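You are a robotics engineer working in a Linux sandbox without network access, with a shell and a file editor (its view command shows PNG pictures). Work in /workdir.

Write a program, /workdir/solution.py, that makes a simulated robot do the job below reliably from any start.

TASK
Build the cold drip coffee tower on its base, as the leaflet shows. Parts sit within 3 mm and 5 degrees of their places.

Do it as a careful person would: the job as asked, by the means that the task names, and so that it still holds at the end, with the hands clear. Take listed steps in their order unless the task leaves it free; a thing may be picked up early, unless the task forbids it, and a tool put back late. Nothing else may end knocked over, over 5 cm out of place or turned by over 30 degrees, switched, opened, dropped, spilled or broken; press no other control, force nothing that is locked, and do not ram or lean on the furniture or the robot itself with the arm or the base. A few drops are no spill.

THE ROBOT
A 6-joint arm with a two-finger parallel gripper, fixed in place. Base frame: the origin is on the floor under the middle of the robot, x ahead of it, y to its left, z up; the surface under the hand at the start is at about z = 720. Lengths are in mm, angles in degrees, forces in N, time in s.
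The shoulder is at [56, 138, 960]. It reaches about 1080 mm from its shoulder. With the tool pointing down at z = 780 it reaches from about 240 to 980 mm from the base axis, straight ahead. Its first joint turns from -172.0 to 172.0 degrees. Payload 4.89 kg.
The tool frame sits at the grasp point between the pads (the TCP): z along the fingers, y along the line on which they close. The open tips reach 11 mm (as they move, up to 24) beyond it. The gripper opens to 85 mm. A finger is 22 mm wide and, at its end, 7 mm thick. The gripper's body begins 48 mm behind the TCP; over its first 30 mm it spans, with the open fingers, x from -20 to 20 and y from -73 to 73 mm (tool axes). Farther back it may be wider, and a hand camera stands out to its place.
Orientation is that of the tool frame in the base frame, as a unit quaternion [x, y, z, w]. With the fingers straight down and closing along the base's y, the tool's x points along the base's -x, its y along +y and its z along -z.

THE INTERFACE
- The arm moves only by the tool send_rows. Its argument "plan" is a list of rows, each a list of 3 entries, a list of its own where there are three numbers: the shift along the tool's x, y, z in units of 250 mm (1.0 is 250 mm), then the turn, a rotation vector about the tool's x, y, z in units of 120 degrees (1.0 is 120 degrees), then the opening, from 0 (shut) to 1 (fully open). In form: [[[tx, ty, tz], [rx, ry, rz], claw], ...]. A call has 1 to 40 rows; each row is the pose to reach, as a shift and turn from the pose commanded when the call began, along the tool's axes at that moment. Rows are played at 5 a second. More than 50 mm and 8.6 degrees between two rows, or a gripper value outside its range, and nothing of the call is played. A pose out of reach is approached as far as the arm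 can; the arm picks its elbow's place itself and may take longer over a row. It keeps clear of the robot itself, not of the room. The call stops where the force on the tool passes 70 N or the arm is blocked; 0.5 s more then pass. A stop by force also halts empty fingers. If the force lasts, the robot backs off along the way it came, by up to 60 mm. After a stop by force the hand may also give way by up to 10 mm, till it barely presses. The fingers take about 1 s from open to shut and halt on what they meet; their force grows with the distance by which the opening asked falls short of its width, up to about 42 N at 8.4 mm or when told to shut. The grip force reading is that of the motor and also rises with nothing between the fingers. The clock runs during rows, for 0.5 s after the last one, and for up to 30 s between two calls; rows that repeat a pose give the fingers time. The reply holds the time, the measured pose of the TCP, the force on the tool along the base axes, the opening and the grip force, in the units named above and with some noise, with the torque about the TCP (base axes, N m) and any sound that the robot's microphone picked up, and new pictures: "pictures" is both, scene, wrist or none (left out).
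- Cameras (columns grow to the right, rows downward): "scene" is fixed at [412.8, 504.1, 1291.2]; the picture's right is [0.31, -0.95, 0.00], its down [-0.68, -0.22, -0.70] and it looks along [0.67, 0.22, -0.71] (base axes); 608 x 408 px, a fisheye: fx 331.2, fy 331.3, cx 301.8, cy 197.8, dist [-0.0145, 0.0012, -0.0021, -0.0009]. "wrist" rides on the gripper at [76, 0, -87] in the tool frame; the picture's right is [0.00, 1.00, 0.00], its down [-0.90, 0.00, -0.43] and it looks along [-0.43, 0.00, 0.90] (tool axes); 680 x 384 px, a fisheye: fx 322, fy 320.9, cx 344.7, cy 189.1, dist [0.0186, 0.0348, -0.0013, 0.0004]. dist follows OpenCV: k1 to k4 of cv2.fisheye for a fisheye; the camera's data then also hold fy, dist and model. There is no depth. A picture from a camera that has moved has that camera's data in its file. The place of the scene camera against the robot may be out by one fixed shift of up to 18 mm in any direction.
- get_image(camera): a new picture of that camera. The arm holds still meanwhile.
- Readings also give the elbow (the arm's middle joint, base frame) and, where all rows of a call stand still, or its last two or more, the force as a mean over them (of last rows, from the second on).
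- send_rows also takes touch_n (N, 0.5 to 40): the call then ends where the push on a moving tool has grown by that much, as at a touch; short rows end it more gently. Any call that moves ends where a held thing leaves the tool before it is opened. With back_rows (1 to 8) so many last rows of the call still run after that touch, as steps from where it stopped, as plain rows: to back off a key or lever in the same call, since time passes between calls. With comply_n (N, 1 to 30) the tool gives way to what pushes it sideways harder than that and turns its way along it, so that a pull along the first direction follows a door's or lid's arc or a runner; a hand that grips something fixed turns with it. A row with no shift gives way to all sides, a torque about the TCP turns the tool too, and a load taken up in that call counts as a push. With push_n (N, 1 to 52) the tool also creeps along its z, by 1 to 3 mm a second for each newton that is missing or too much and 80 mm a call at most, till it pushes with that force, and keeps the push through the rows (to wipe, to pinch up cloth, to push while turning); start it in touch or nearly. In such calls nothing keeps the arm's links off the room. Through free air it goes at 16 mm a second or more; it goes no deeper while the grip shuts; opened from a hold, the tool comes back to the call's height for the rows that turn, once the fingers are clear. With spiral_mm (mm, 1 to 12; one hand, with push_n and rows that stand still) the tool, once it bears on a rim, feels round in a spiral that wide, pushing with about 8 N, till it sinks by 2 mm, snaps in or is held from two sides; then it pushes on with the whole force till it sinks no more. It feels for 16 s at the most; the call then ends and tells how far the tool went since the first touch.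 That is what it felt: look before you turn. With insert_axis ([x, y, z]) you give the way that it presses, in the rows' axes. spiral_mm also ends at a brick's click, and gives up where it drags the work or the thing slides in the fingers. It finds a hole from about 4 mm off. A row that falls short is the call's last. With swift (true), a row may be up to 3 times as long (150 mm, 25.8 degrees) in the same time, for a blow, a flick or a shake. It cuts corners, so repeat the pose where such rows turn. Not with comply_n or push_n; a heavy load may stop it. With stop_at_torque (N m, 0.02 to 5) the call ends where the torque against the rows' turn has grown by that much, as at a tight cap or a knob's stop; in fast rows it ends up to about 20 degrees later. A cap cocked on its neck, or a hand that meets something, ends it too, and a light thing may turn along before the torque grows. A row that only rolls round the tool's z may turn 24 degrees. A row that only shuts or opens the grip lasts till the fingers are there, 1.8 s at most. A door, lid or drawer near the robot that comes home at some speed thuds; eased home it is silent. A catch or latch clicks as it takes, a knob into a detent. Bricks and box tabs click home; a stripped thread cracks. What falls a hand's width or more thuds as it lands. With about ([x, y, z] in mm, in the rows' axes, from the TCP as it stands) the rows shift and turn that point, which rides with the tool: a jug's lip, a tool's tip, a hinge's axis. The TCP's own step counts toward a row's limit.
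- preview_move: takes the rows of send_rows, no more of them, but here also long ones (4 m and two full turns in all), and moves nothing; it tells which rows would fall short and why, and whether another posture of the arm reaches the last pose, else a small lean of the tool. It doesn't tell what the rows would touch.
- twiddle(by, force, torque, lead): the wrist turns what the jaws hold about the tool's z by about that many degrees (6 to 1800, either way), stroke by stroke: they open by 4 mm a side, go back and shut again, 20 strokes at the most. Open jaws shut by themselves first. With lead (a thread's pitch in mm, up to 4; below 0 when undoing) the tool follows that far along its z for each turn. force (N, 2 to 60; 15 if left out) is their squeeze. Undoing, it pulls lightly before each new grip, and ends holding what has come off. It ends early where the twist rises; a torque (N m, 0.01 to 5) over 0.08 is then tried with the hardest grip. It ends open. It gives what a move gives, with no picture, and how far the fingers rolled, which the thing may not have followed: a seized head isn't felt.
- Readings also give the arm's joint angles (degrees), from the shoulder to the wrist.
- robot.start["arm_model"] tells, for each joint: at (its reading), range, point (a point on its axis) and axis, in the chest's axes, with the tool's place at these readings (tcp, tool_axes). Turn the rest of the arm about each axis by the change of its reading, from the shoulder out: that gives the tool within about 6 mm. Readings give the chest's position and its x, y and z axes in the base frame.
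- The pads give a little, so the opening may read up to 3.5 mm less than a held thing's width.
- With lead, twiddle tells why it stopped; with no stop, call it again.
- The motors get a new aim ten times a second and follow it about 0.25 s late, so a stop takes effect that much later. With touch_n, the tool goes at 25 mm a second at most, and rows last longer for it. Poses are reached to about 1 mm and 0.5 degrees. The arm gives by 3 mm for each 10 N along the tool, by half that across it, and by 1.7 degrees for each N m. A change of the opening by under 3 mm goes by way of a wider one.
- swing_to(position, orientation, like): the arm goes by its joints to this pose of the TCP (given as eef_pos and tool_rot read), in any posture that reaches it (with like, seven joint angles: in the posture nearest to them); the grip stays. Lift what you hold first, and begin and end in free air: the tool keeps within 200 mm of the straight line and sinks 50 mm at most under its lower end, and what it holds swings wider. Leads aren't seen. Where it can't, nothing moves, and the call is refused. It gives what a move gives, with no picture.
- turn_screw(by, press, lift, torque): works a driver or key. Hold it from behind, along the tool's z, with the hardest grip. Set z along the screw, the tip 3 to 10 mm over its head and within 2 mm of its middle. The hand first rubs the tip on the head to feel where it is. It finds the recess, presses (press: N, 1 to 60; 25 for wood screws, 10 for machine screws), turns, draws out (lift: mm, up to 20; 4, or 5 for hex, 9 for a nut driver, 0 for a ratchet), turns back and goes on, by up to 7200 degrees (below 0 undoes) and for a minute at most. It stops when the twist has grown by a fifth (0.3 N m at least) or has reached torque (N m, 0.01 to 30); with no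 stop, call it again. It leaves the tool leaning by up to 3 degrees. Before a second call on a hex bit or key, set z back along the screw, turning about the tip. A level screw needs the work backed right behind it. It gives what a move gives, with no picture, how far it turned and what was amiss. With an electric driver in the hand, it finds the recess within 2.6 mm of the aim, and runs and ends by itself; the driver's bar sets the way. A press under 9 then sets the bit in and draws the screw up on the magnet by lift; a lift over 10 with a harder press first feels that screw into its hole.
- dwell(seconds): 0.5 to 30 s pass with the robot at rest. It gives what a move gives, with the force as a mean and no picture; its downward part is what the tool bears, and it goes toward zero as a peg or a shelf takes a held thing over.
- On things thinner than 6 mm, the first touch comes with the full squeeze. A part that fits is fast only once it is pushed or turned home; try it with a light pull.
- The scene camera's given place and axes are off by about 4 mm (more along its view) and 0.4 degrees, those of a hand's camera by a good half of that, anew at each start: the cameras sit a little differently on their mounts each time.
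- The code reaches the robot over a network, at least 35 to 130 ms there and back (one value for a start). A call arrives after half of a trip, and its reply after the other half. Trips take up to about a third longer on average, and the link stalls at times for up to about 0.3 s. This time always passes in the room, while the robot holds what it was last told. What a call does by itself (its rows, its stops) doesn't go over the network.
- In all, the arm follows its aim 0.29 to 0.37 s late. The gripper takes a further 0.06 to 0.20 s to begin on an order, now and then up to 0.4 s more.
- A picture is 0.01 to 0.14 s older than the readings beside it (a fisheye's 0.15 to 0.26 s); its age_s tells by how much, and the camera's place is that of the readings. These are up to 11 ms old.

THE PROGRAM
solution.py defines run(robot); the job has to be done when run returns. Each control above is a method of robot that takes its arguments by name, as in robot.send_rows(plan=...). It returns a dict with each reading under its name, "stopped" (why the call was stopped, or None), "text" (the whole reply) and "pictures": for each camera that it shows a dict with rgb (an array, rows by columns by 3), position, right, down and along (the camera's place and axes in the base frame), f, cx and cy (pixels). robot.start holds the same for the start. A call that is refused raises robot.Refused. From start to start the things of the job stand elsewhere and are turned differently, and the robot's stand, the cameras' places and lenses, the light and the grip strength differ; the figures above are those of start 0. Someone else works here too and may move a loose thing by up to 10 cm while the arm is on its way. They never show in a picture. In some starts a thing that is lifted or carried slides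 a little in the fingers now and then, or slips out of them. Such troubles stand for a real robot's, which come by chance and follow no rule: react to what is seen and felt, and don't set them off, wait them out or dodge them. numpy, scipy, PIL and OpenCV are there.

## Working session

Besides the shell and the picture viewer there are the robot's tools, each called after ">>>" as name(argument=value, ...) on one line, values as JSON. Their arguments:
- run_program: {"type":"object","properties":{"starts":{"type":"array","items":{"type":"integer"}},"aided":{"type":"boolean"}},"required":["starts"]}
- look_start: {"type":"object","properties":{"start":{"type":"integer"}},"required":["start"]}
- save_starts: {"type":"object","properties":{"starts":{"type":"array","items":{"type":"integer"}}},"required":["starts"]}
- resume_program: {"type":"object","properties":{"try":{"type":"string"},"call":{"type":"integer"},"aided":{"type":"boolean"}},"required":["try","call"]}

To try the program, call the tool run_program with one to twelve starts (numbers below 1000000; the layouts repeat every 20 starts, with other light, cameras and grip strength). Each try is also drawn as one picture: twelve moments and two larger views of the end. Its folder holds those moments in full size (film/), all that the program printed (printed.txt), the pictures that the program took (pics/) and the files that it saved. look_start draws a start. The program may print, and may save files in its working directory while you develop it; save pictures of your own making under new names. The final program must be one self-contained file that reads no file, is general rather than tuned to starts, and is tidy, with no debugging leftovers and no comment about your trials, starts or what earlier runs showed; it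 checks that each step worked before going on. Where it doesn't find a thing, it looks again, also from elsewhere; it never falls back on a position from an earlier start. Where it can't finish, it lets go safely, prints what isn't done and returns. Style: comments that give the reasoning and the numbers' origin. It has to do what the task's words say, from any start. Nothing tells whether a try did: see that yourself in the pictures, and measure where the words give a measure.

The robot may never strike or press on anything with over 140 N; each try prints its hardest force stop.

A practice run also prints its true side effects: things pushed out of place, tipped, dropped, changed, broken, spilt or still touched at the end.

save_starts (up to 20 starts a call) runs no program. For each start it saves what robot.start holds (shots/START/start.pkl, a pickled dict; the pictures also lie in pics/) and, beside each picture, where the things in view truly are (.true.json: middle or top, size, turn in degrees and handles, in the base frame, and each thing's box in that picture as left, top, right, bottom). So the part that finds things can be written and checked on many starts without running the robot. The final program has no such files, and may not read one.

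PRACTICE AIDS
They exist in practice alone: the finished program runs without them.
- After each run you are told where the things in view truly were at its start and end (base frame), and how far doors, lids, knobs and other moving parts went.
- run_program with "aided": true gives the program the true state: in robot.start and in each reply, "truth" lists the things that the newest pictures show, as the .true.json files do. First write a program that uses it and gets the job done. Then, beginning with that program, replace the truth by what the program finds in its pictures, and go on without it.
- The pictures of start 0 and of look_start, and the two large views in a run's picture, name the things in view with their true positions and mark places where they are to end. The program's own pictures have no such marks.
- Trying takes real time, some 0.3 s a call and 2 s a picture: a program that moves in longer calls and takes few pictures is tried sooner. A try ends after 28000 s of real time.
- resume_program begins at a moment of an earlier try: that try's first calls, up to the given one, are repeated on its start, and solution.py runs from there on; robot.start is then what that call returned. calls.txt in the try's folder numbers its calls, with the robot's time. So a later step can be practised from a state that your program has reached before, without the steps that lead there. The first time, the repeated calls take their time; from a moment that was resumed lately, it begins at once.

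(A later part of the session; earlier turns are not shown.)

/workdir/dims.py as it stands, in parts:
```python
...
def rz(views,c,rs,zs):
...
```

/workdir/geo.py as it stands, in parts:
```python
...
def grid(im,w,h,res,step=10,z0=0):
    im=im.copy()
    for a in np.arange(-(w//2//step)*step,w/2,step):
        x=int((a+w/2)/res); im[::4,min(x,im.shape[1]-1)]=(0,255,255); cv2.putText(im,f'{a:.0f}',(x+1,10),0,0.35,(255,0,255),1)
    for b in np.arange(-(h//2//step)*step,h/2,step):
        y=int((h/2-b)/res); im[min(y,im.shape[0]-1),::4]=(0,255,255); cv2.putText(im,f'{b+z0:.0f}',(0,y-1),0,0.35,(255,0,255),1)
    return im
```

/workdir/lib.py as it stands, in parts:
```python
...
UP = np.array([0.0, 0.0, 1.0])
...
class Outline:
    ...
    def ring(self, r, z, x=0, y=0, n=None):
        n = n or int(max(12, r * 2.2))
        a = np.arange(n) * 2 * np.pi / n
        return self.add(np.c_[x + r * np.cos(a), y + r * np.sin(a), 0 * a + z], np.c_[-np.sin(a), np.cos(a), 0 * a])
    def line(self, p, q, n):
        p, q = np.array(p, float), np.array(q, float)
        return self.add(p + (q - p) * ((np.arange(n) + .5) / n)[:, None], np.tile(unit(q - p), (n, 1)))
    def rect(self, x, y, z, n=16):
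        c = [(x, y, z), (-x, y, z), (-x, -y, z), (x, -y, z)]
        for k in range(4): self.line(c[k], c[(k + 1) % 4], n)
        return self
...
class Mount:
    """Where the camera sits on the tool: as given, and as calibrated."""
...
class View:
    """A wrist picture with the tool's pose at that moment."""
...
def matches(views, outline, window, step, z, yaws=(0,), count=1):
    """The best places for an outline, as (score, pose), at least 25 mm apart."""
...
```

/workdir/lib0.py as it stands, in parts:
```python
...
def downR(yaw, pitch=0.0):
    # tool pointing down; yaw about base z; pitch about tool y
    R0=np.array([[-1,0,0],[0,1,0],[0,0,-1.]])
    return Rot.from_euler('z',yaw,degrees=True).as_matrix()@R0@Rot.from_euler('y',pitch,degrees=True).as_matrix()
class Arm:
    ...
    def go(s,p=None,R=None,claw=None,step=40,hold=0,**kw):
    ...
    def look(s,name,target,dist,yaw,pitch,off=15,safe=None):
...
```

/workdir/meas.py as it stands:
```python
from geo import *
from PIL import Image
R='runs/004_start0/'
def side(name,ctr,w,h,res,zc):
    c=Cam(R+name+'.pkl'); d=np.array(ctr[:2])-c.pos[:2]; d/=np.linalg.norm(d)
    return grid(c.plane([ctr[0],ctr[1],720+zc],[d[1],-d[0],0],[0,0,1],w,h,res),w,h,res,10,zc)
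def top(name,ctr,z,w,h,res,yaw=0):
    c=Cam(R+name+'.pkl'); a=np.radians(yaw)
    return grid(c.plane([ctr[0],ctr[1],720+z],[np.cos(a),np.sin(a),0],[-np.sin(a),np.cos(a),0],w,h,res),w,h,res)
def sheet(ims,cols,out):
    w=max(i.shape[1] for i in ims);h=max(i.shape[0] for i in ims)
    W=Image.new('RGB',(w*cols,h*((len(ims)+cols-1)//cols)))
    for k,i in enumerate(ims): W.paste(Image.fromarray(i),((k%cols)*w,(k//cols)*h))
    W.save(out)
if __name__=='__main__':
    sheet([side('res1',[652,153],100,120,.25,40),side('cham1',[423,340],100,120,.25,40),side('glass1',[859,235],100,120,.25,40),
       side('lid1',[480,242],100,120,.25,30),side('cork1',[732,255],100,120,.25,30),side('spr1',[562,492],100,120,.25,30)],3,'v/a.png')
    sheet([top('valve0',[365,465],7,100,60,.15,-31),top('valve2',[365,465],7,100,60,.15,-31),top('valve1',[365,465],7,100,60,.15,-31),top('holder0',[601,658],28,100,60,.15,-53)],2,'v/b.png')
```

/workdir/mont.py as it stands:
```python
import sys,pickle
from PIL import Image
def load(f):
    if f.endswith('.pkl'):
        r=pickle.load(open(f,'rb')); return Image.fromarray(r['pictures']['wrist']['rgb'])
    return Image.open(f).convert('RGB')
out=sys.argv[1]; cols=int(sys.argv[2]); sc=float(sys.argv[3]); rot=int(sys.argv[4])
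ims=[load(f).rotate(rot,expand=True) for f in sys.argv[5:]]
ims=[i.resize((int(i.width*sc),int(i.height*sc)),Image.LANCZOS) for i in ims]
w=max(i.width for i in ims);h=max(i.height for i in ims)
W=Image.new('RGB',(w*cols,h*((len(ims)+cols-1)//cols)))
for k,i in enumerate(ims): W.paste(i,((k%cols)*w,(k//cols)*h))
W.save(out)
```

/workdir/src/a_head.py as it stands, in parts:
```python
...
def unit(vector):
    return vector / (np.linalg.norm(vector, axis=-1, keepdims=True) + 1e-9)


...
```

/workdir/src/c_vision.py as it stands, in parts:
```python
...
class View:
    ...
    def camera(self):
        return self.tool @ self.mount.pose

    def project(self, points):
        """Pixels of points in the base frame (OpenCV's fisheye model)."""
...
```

```bash
cd /workdir; cat > det.py <<'E'
from lib import *
import pickle,glob,time,sys
np.set_printoptions(suppress=True,precision=2,linewidth=200)
L=lambda f:pickle.load(open(f,'rb'))
O=Outline
deck=O().ring(17.4,22).rect(62.5,52.5,22)
for a in(50,-50):
    for b in(40,-40): deck.ring(4.6,22,a,b)
base=O().ring(30,21).rect(75,65,21,20)
for a in(50,-50):
    for b in(40,-40): base.ring(4,31,a,b)
rack=O()
for a in(26,-26):
    for b in(-78,-26,26,78): rack.ring(4,119,a,b).ring(8.5,104,a,b).ring(8.5,10,a,b)
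valve=O()
for s in(1,-1): valve.line((-37,7.2*s,8),(-24,7.2*s,8),8).line((-21,2.2*s,8),(6,2.2*s,8),10).line((14,5*s,8),(32,5*s,8),10).line((32,5*s,8),(38,1*s,8),3).line((13,5*s,8),(13,10*s,8),3).line((10,4*s,8),(10,10*s,8),3)
valve.line((-38.5,-5,8),(-38.5,5,8),6)
SH={'holed deck':(deck,np.arange(0,180,3)),'tower base':(base,np.arange(0,180,3)),'rack':(rack,np.arange(0,180,2)),'valve':(valve,np.arange(0,360,6)),
'catch glass':(O().ring(28.3,66).ring(25.5,66).ring(25.4,6).ring(28.3,1),(0,)),
'water reservoir':(O().ring(31,74).ring(28.2,74).ring(28,17).ring(31,13).ring(5.8,17),(0,)),
'coffee chamber':(O().ring(25.8,76).ring(23.3,76).ring(22.8,49.5).ring(23,14),(0,)),
'cork ring':(O().ring(29.3,15).ring(11,15,n=40),(0,)),
'drip spreader':(O().ring(21.8,3).ring(4,39.5).ring(4.6,3),(0,)),
'lid':(O().ring(32,9).ring(9,22,n=30),(0,))}
if __name__=='__main__':
  for d in sorted(glob.glob('runs/00[67]_*'))[int(sys.argv[1])::2]:
    t0=time.time(); rs=[L(f'{d}/s{i}.pkl') for i in range(6)]; m=Mount(rs[0]); vs=[View(r,m) for r in rs]; T=L(d+'/truth.pkl'); out=[]; res={}
    for k,(o,y) in SH.items():
        M=matches(vs,o,(130,-200,1080,800),2,720,y,4); res[k]=M
        tr=[np.array(t['centre'][:2]) for t in T if t['name']==k]
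        if k=='rack': tr=[np.mean([t['centre'][:2] for t in T if 'post' in t['name']],0)]
        out.append(k.split()[-1][:5]+':'+','.join(f"{s*100:.0f}{'*' if any(np.linalg.norm(p[:2,3]-t)<8 for t in tr) else ''}" for s,p in M[:3]))
    pickle.dump(res,open(d+'/det.pkl','wb'))
    print(d[-2:],' '.join(out),f'{time.time()-t0:.0f}s',flush=True)
E
(python3 det.py 0 > o0.txt & python3 det.py 1 > o1.txt; wait; cat o0.txt o1.txt | sort)
```

```text
20 deck:38*,33*,20 base:30*,20,19 rack:19*,14,14 valve:40,40,40 glass:41,33,27 reser:40*,25,24 chamb:37*,26,24 ring:46*,36,34 sprea:38*,38,32 lid:42,40,38 17s
21 deck:60*,53*,23 base:42*,23,19 rack:27*,19,18 valve:41,39,39 glass:39*,38,32 reser:39*,27,23 chamb:44*,25,23 ring:54*,44,34 sprea:41*,34,31 lid:53,42,39 18s
22 deck:63*,61*,19 base:43*,23,21 rack:23*,18,16 valve:43,41,41 glass:48*,39,24 reser:47*,35,34 chamb:51*,31,22 ring:56*,43,40 sprea:48*,32,28 lid:47,46,35 15s
23 deck:69*,57*,20 base:42*,22,20 rack:17*,13,13 valve:40,39,39 glass:49*,31,28 reser:53*,29,28 chamb:48*,27,25 ring:64*,41,39 sprea:57*,47,38 lid:48,45,35 16s
24 deck:67*,67*,22 base:47*,24,21 rack:27*,22,18 valve:42,41,40 glass:58*,34,28 reser:54*,33,31 chamb:53*,33,20 ring:74*,46,40 sprea:64*,28,27 lid:52,49,41 16s
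25 deck:65*,58*,21 base:45*,21,21 rack:17*,14,13 valve:39,39,38 glass:49*,28,26 reser:47*,28,27 chamb:48*,28,25 ring:70*,48,38 sprea:51*,43,37 lid:51,47,35 16s
26 deck:49*,43*,20 base:41*,25,25 rack:18*,14,14 valve:42,41,41 glass:47*,29,26 reser:48*,34,30 chamb:42*,32,28 ring:64*,42,38 sprea:49*,38,29 lid:51,46,29 16s
27 deck:52*,47*,21 base:42*,22,21 rack:17*,14,14 valve:42,39,39 glass:44*,38,37 reser:45*,27,26 chamb:46*,25,25 ring:61*,40,32 sprea:49*,29,28 lid:49,43,40 16s
28 deck:65*,61*,20 base:40*,23,23 rack:19*,15,14 valve:41,40,40 glass:49*,33,31 reser:56*,39,37 chamb:43*,28,26 ring:68*,41,31 sprea:57*,27,27 lid:50,43,36 15s
29 deck:67*,64*,19 base:44*,23,22 rack:27*,21,21 valve:40,40,39 glass:49*,35,33 reser:52*,31,29 chamb:52*,29,25 ring:74*,50,42 sprea:56*,37,27 lid:53,44,38 16s
32 deck:47*,37*,22 base:40*,32,26 rack:17*,14,13 valve:40,40,40 glass:47*,34,26 reser:47*,33,28 chamb:44*,32,25 ring:61*,44,42 sprea:46,41*,39 lid:56,43,34 13s
34 deck:53*,44*,19 base:35*,22,21 rack:17*,15,12 valve:43,42,42 glass:28,27,25 reser:43*,31,25 chamb:42*,23,21 ring:64*,37,36 sprea:51*,41,33 lid:47,45,30 13s
35 deck:50*,47*,21 base:37*,22,19 rack:16*,14,13 valve:42,39,38 glass:45*,30,29 reser:49*,29,23 chamb:48*,27,23 ring:66*,38,37 sprea:51*,45,37 lid:46,44,41 13s
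36 deck:60*,60*,23 base:44*,21,20 rack:19*,17,13 valve:41,40,40 glass:48*,33,25 reser:29,26,25 chamb:50*,26,26 ring:62*,41,36 sprea:53*,44,40 lid:42,37,35 14s
```

```bash
cd /workdir; python3 mont.py v/a.png 3 0.75 180 runs/007_start34/s?.pkl runs/006_start20/s?.pkl
```

```text
(no output)
```

View /workdir/v/a.png

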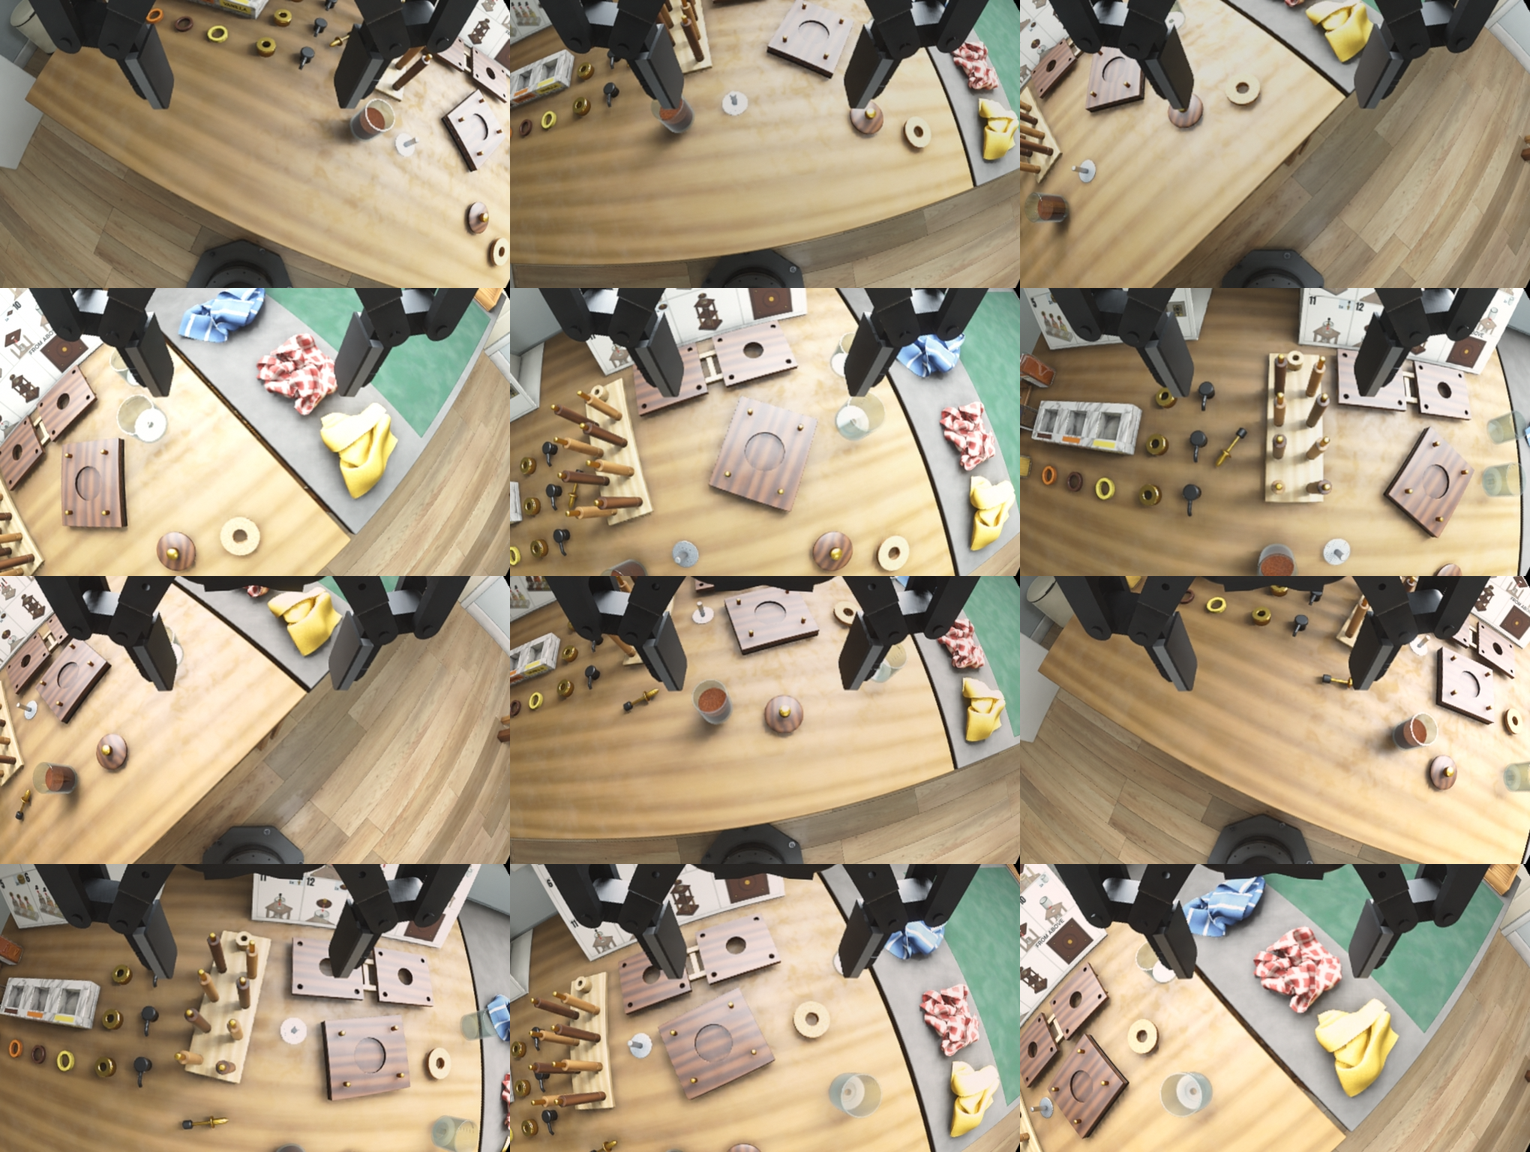

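```bash
cd /workdir; python3 - <<'E'
import pickle,glob,numpy as np
for d in sorted(glob.glob('runs/00[67]_*'))[:14]:
    r=pickle.load(open(d+'/s0.pkl','rb')); p=r['pictures']['wrist']; print(d[-2:],p['f'],p['fy'],p['cx'],p['cy'],p['dist'],p['rgb'].shape,p['age_s'])
E
cat lib0.py > solution.py; cat >> solution.py <<'E'
def run(robot):
    a=Arm(robot)
    a.go([520,200,1050],downR(45),hold=1)
    a.look('lid0',[481,242,730],230,45,10,safe=1000)
    a.look('lid1',[481,242,730],260,-20,-58,off=0,safe=900)
    a.look('lid2',[481,242,730],200,0,-25,off=5,safe=900)
    a.look('lid3',[481,242,730],170,0,0,off=5,safe=900)
    a.look('cork1',[732,255,730],230,45,-58,off=0,safe=930)
    a.look('holder0',[601,658,745],170,90,-30,safe=930,off=0)
    a.look('holder1',[601,658,745],200,45,10,safe=930,off=5)
E
```

```text
20 322.0 320.9 344.7 189.1 [ 0.0186  0.0348 -0.0013  0.0004] (384, 680, 3) 0.164
21 322.0 320.9 344.7 189.1 [ 0.0186  0.0348 -0.0013  0.0004] (384, 680, 3) 0.208
22 322.0 320.9 344.7 189.1 [ 0.0186  0.0348 -0.0013  0.0004] (384, 680, 3) 0.224
23 322.0 320.9 344.7 189.1 [ 0.0186  0.0348 -0.0013  0.0004] (384, 680, 3) 0.206
24 322.0 320.9 344.7 189.1 [ 0.0186  0.0348 -0.0013  0.0004] (384, 680, 3) 0.179
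25 322.0 320.9 344.7 189.1 [ 0.0186  0.0348 -0.0013  0.0004] (384, 680, 3) 0.224
26 322.0 320.9 344.7 189.1 [ 0.0186  0.0348 -0.0013  0.0004] (384, 680, 3) 0.25
27 322.0 320.9 344.7 189.1 [ 0.0186  0.0348 -0.0013  0.0004] (384, 680, 3) 0.228
28 322.0 320.9 344.7 189.1 [ 0.0186  0.0348 -0.0013  0.0004] (384, 680, 3) 0.249
29 322.0 320.9 344.7 189.1 [ 0.0186  0.0348 -0.0013  0.0004] (384, 680, 3) 0.213
32 322.0 320.9 344.7 189.1 [ 0.0186  0.0348 -0.0013  0.0004] (384, 680, 3) 0.215
34 322.0 320.9 344.7 189.1 [ 0.0186  0.0348 -0.0013  0.0004] (384, 680, 3) 0.173
35 322.0 320.9 344.7 189.1 [ 0.0186  0.0348 -0.0013  0.0004] (384, 680, 3) 0.254
36 322.0 320.9 344.7 189.1 [ 0.0186  0.0348 -0.0013  0.0004] (384, 680, 3) 0.233
```

>>> run_program(starts=[0])

```text
start 0: the program ran to its end; ended at 47 s after 28 calls; force stops 0; side effects: none; picture: runs/009_start0/film.png
truly, at the start (base frame, mm): tower base middle [628.0, 375.0, 737.0], turned -37.0 degrees; pale post middle [415.0, 553.0, 786.0], turned -53.0 degrees; pale post middle [488.0, 544.0, 786.0], turned -53.0 degrees; pale post middle [498.0, 617.0, 786.0], turned -53.0 degrees; pale post middle [571.0, 607.0, 786.0], turned -53.0 degrees; holed deck middle [678.0, 532.0, 737.0], turned -44.0 degrees; dark post middle [447.0, 512.0, 786.0], turned -53.0 degrees; dark post middle [457.0, 585.0, 786.0], turned -53.0 degrees; dark post middle [529.0, 575.0, 786.0], turned -53.0 degrees; dark post middle [539.0, 648.0, 786.0], turned -53.0 degrees; holed deck middle [790.0, 423.0, 737.0], turned -44.0 degrees; catch glass middle [859.0, 235.0, 753.0], turned -143.0 degrees; cork ring middle [732.0, 255.0, 727.0], turned -16.0 degrees; coffee chamber middle [423.0, 340.0, 758.0],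 turned 53.0 degrees; drip spreader middle [562.0, 492.0, 740.0], turned 39.0 degrees; water reservoir middle [652.0, 153.0, 757.0], turned 75.0 degrees
truly, at the end (base frame, mm): tower base middle [628.0, 375.0, 737.0], turned -37.0 degrees; pale post middle [415.0, 553.0, 786.0], turned -53.0 degrees; pale post middle [488.0, 544.0, 786.0], turned -53.0 degrees; pale post middle [498.0, 617.0, 786.0], turned -53.0 degrees; pale post middle [571.0, 607.0, 786.0], turned -53.0 degrees; holed deck middle [678.0, 532.0, 737.0], turned -44.0 degrees; dark post middle [447.0, 512.0, 786.0], turned -53.0 degrees; dark post middle [457.0, 585.0, 786.0], turned -53.0 degrees; dark post middle [529.0, 575.0, 786.0], turned -53.0 degrees; dark post middle [539.0, 648.0, 786.0], turned -53.0 degrees; holed deck middle [790.0, 423.0, 737.0], turned -44.0 degrees; catch glass middle [859.0, 235.0, 753.0], turned -143.0 degrees; cork ring middle [732.0, 255.0, 727.0], turned -16.0 degrees; coffee chamber middle [423.0, 340.0, 758.0], turned 53.0 degrees; drip spreader middle [562.0, 492.0, 740.0], turned 39.0 degrees; water reservoir middle [636.0, 161.0, 757.0], turned 79.0 degrees
lid0 [-0.9 -0.6 -0.5]
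lid1 [-0.3  0.1  0.2]
lid2 [-0.3 -0.7  0.3]
lid3 [ 0.  -0.4 -1.1]
cork1 [-2.1 -1.4  5.4]
holder0 [ 0.7  1.8 -1.1]
holder1 [-0.9 -2.2 -0.9]
```

```bash
cd /workdir; R=runs/009_start0; python3 mont.py v/a.png 2 1 180 $R/lid[123].pkl $R/cork1.pkl $R/holder?.pkl
```

```text
(no output)
```

View /workdir/v/a.png

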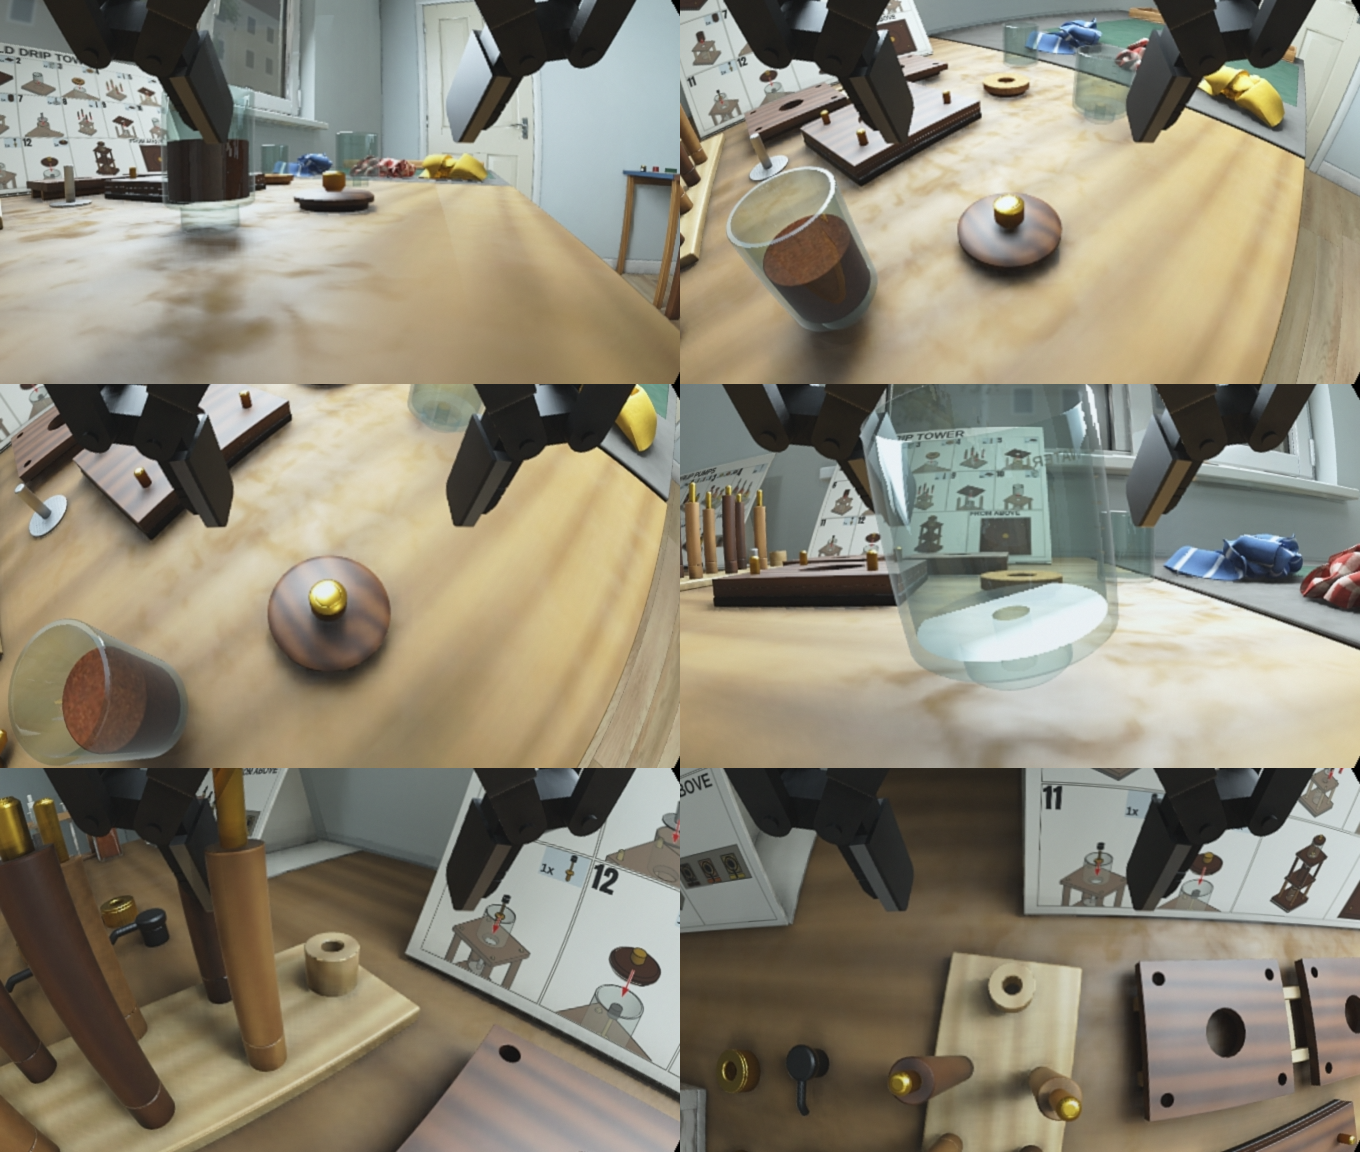

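```bash
cd /workdir; cat > m2.py <<'E'
from dims import *
from geo import grid
from meas import sheet
def side(f,ctr,w,h,res,zc):
    r=L(f); v=View(r,m); v.image=r['pictures']['wrist']['rgb']; d=unit(np.array(ctr[:2])-v.camera[:2,3])
    a=np.arange(-w/2,w/2,res); b=np.arange(h/2,-h/2,-res)
    P=np.array([ctr[0],ctr[1],719.65+zc])+a[None,:,None]*[d[1],-d[0],0]+b[:,None,None]*UP
    uv=v.project(P).astype(np.float32)
    print(f,v.camera[:3,3],np.linalg.norm(np.array(ctr[:2])-v.camera[:2,3]))
    return grid(cv2.remap(v.image,uv[...,0],uv[...,1],cv2.INTER_CUBIC),w,h,res,10,zc)
R='runs/009_start0/'
if __name__=='__main__':
    from scipy.ndimage import maximum_filter
    out={}
    for name,fs,c,r0,z0 in [('lid',[R+'lid0.pkl',R+'lid2.pkl',R+'lid3.pkl'],(479,243),32,9),('holder',[R+'holder0.pkl',R+'holder1.pkl','runs/004_start0/holder0.pkl','runs/004_start0/deck1.pkl'],(599,658),13,32)]:
        vs=[View(L(f),m) for f in fs]
        best=max(((rz(vs,(c[0]+dx,c[1]+dy),np.arange(r0-1.5,r0+1.6,.5),np.arange(z0-3,z0+3.1,1)).max(),dx,dy) for dx in np.arange(-3,3.1,.5) for dy in np.arange(-3,3.1,.5)))
        cc=(c[0]+best[1],c[1]+best[2]); rs=np.arange(2,36,.2); zs=np.arange(-2,50,.5); S=rz(vs,cc,rs,zs); out[name]=cc
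        pk=np.argwhere((S==maximum_filter(S,(9,7)))&(S>.12)); pk=sorted(pk,key=lambda k:-S[k[0],k[1]])[:8]
        print(name,cc,' '.join(f'r{rs[k[1]]:.1f}z{zs[k[0]]:.1f}:{S[k[0],k[1]]:.2f}' for k in pk))
    sheet([side(R+'lid1.pkl',out['lid'],80,60,.15,20),side(R+'lid1.pkl',(423,340),80,60,.15,20),side(R+'cork1.pkl',(732.5,255),80,60,.15,20),side(R+'holder0.pkl',out['holder'],80,60,.15,20),side(R+'lid2.pkl',out['lid'],80,60,.15,20),side(R+'lid1.pkl',(562.5,491.5),80,60,.15,20)],3,'v/a.png')
E
python3 m2.py
```

```text
lid (np.float64(478.5), np.float64(246.0)) r8.4z27.5:0.68 r31.0z10.5:0.63 r34.2z4.0:0.40 r32.6z-2.0:0.38 r8.6z17.0:0.31 r8.0z40.5:0.31 r9.4z11.5:0.27 r8.0z49.5:0.27
holder (np.float64(598.5), np.float64(660.0)) r5.8z32.5:0.93 r13.8z33.0:0.75 r5.6z27.5:0.48 r5.6z38.0:0.46 r14.0z11.0:0.37 r12.0z9.0:0.31 r10.2z35.5:0.28 r20.2z16.0:0.26
runs/009_start0/lid1.pkl [240.47 330.76 758.19] 252.66647977021648
runs/009_start0/lid1.pkl [240.47 330.76 758.19] 182.76007930119525
runs/009_start0/cork1.pkl [569.06  94.19 761.78] 229.2918446116346
runs/009_start0/holder0.pkl [599.73 521.08 837.82] 138.92860570056297
runs/009_start0/lid2.pkl [339.06 243.25 867.8 ] 139.4635741957633
runs/009_start0/lid1.pkl [240.47 330.76 758.19] 359.91525728266663
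```

View /workdir/v/a.png

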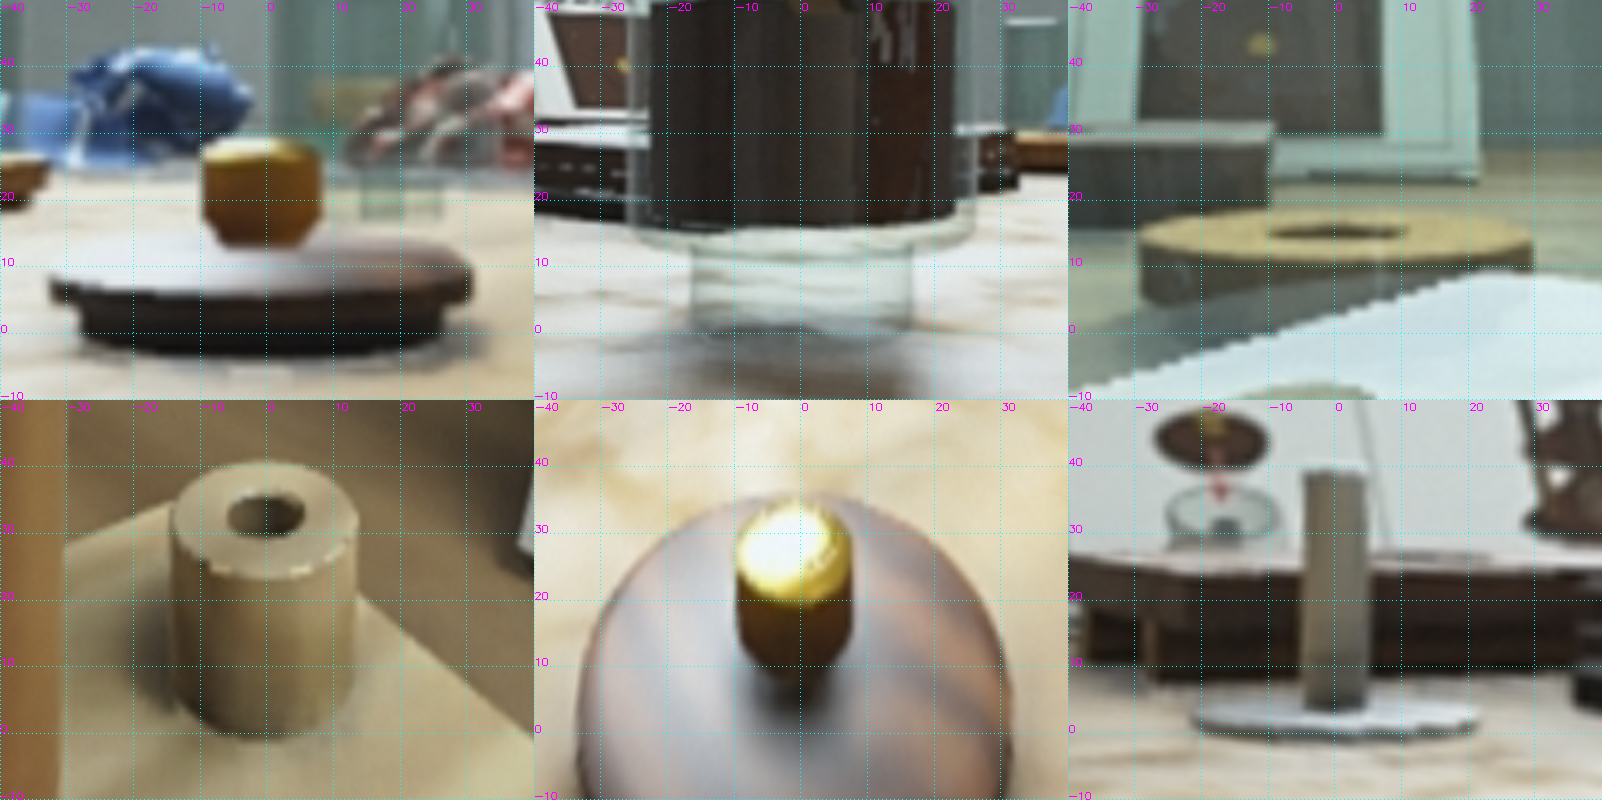

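```bash
cd /workdir && ls && cat src/a_head.py && cat src/b_parts.py
```

```text
ba.py
det.py
dims.py
geo.py
lib.py
lib0.py
m2.py
meas.py
mont.py
o0.txt
o1.txt
pics
runs
shots
sol_old.py
solution.py
src
start0
tr.py
v
"""Build the cold drip tower, in the leaflet's order, with the wrist camera and touch.

Lengths are in mm and angles in degrees. A pose is a 4x4 matrix in the base frame.
A part's own frame has its origin in the middle of its foot and z up its axis.
"""
import cv2
import numpy as np
from scipy.fft import fft2, ifft2
from scipy.optimize import least_squares
from scipy.spatial.transform import Rotation

UP = np.array([0.0, 0.0, 1.0])


# ---------------------------------------------------------------- poses

def turn(axis, degrees):
    """Rotation matrix about 'x', 'y' or 'z'."""
    return Rotation.from_euler(axis, degrees, degrees=True).as_matrix()


def spin(vector):
    """Rotation matrix of a rotation vector."""
    return Rotation.from_rotvec(vector, degrees=True).as_matrix()


def rotvec(matrix):
    return Rotation.from_matrix(matrix[:3, :3]).as_rotvec(degrees=True)


def pose(position=(0, 0, 0), rotation=np.eye(3)):
    matrix = np.eye(4)
    matrix[:3, :3], matrix[:3, 3] = rotation, position
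    return matrix


def inverse(matrix):
    return pose(-matrix[:3, :3].T @ matrix[:3, 3], matrix[:3, :3].T)


def apply(matrix, points):
    return np.asarray(points, float) @ matrix[:3, :3].T + matrix[:3, 3]


def shifted(matrix, shift):
    """The same pose, moved along the base's axes."""
    return pose(matrix[:3, 3] + shift, matrix[:3, :3])


def unit(vector):
    return vector / (np.linalg.norm(vector, axis=-1, keepdims=True) + 1e-9)


def heading(vector):
    return np.degrees(np.arctan2(vector[1], vector[0]))


def angle_between(a, b):
    return np.degrees(np.arccos(np.clip(unit(a) @ unit(b), -1, 1)))


def wrap(degrees, period=360):
    return (degrees + period / 2) % period - period / 2


def apart(a, b):
    """Distance between two poses, seen from above."""
    return np.linalg.norm(a[:2, 3] - b[:2, 3])


def down(yaw, pitch=0):
    """Tool axes with the fingers down. The camera looks toward yaw; a pitch below 0
    leans the fingers that way too."""
    return turn('z', yaw) @ np.diag([-1.0, 1.0, -1.0]) @ turn('y', pitch)


class Outline:
    def __init__(self):
        self.points, self.tangents = np.zeros((0, 3)), np.zeros((0, 3))
    def add(self, p, t):
        self.points, self.tangents = np.vstack([self.points, p]), np.vstack([self.tangents, t]); return self
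    def ring(self, r, z, x=0, y=0, n=None):
        n = n or int(max(12, r * 2.2))
        a = np.arange(n) * 2 * np.pi / n
        return self.add(np.c_[x + r * np.cos(a), y + r * np.sin(a), 0 * a + z], np.c_[-np.sin(a), np.cos(a), 0 * a])
    def line(self, p, q, n):
        p, q = np.array(p, float), np.array(q, float)
        return self.add(p + (q - p) * ((np.arange(n) + .5) / n)[:, None], np.tile(unit(q - p), (n, 1)))
    def rect(self, x, y, z, n=16):
        c = [(x, y, z), (-x, y, z), (-x, -y, z), (x, -y, z)]
        for k in range(4): self.line(c[k], c[(k + 1) % 4], n)
        return self
    def level_edges(self): return self.points, self.tangents
```

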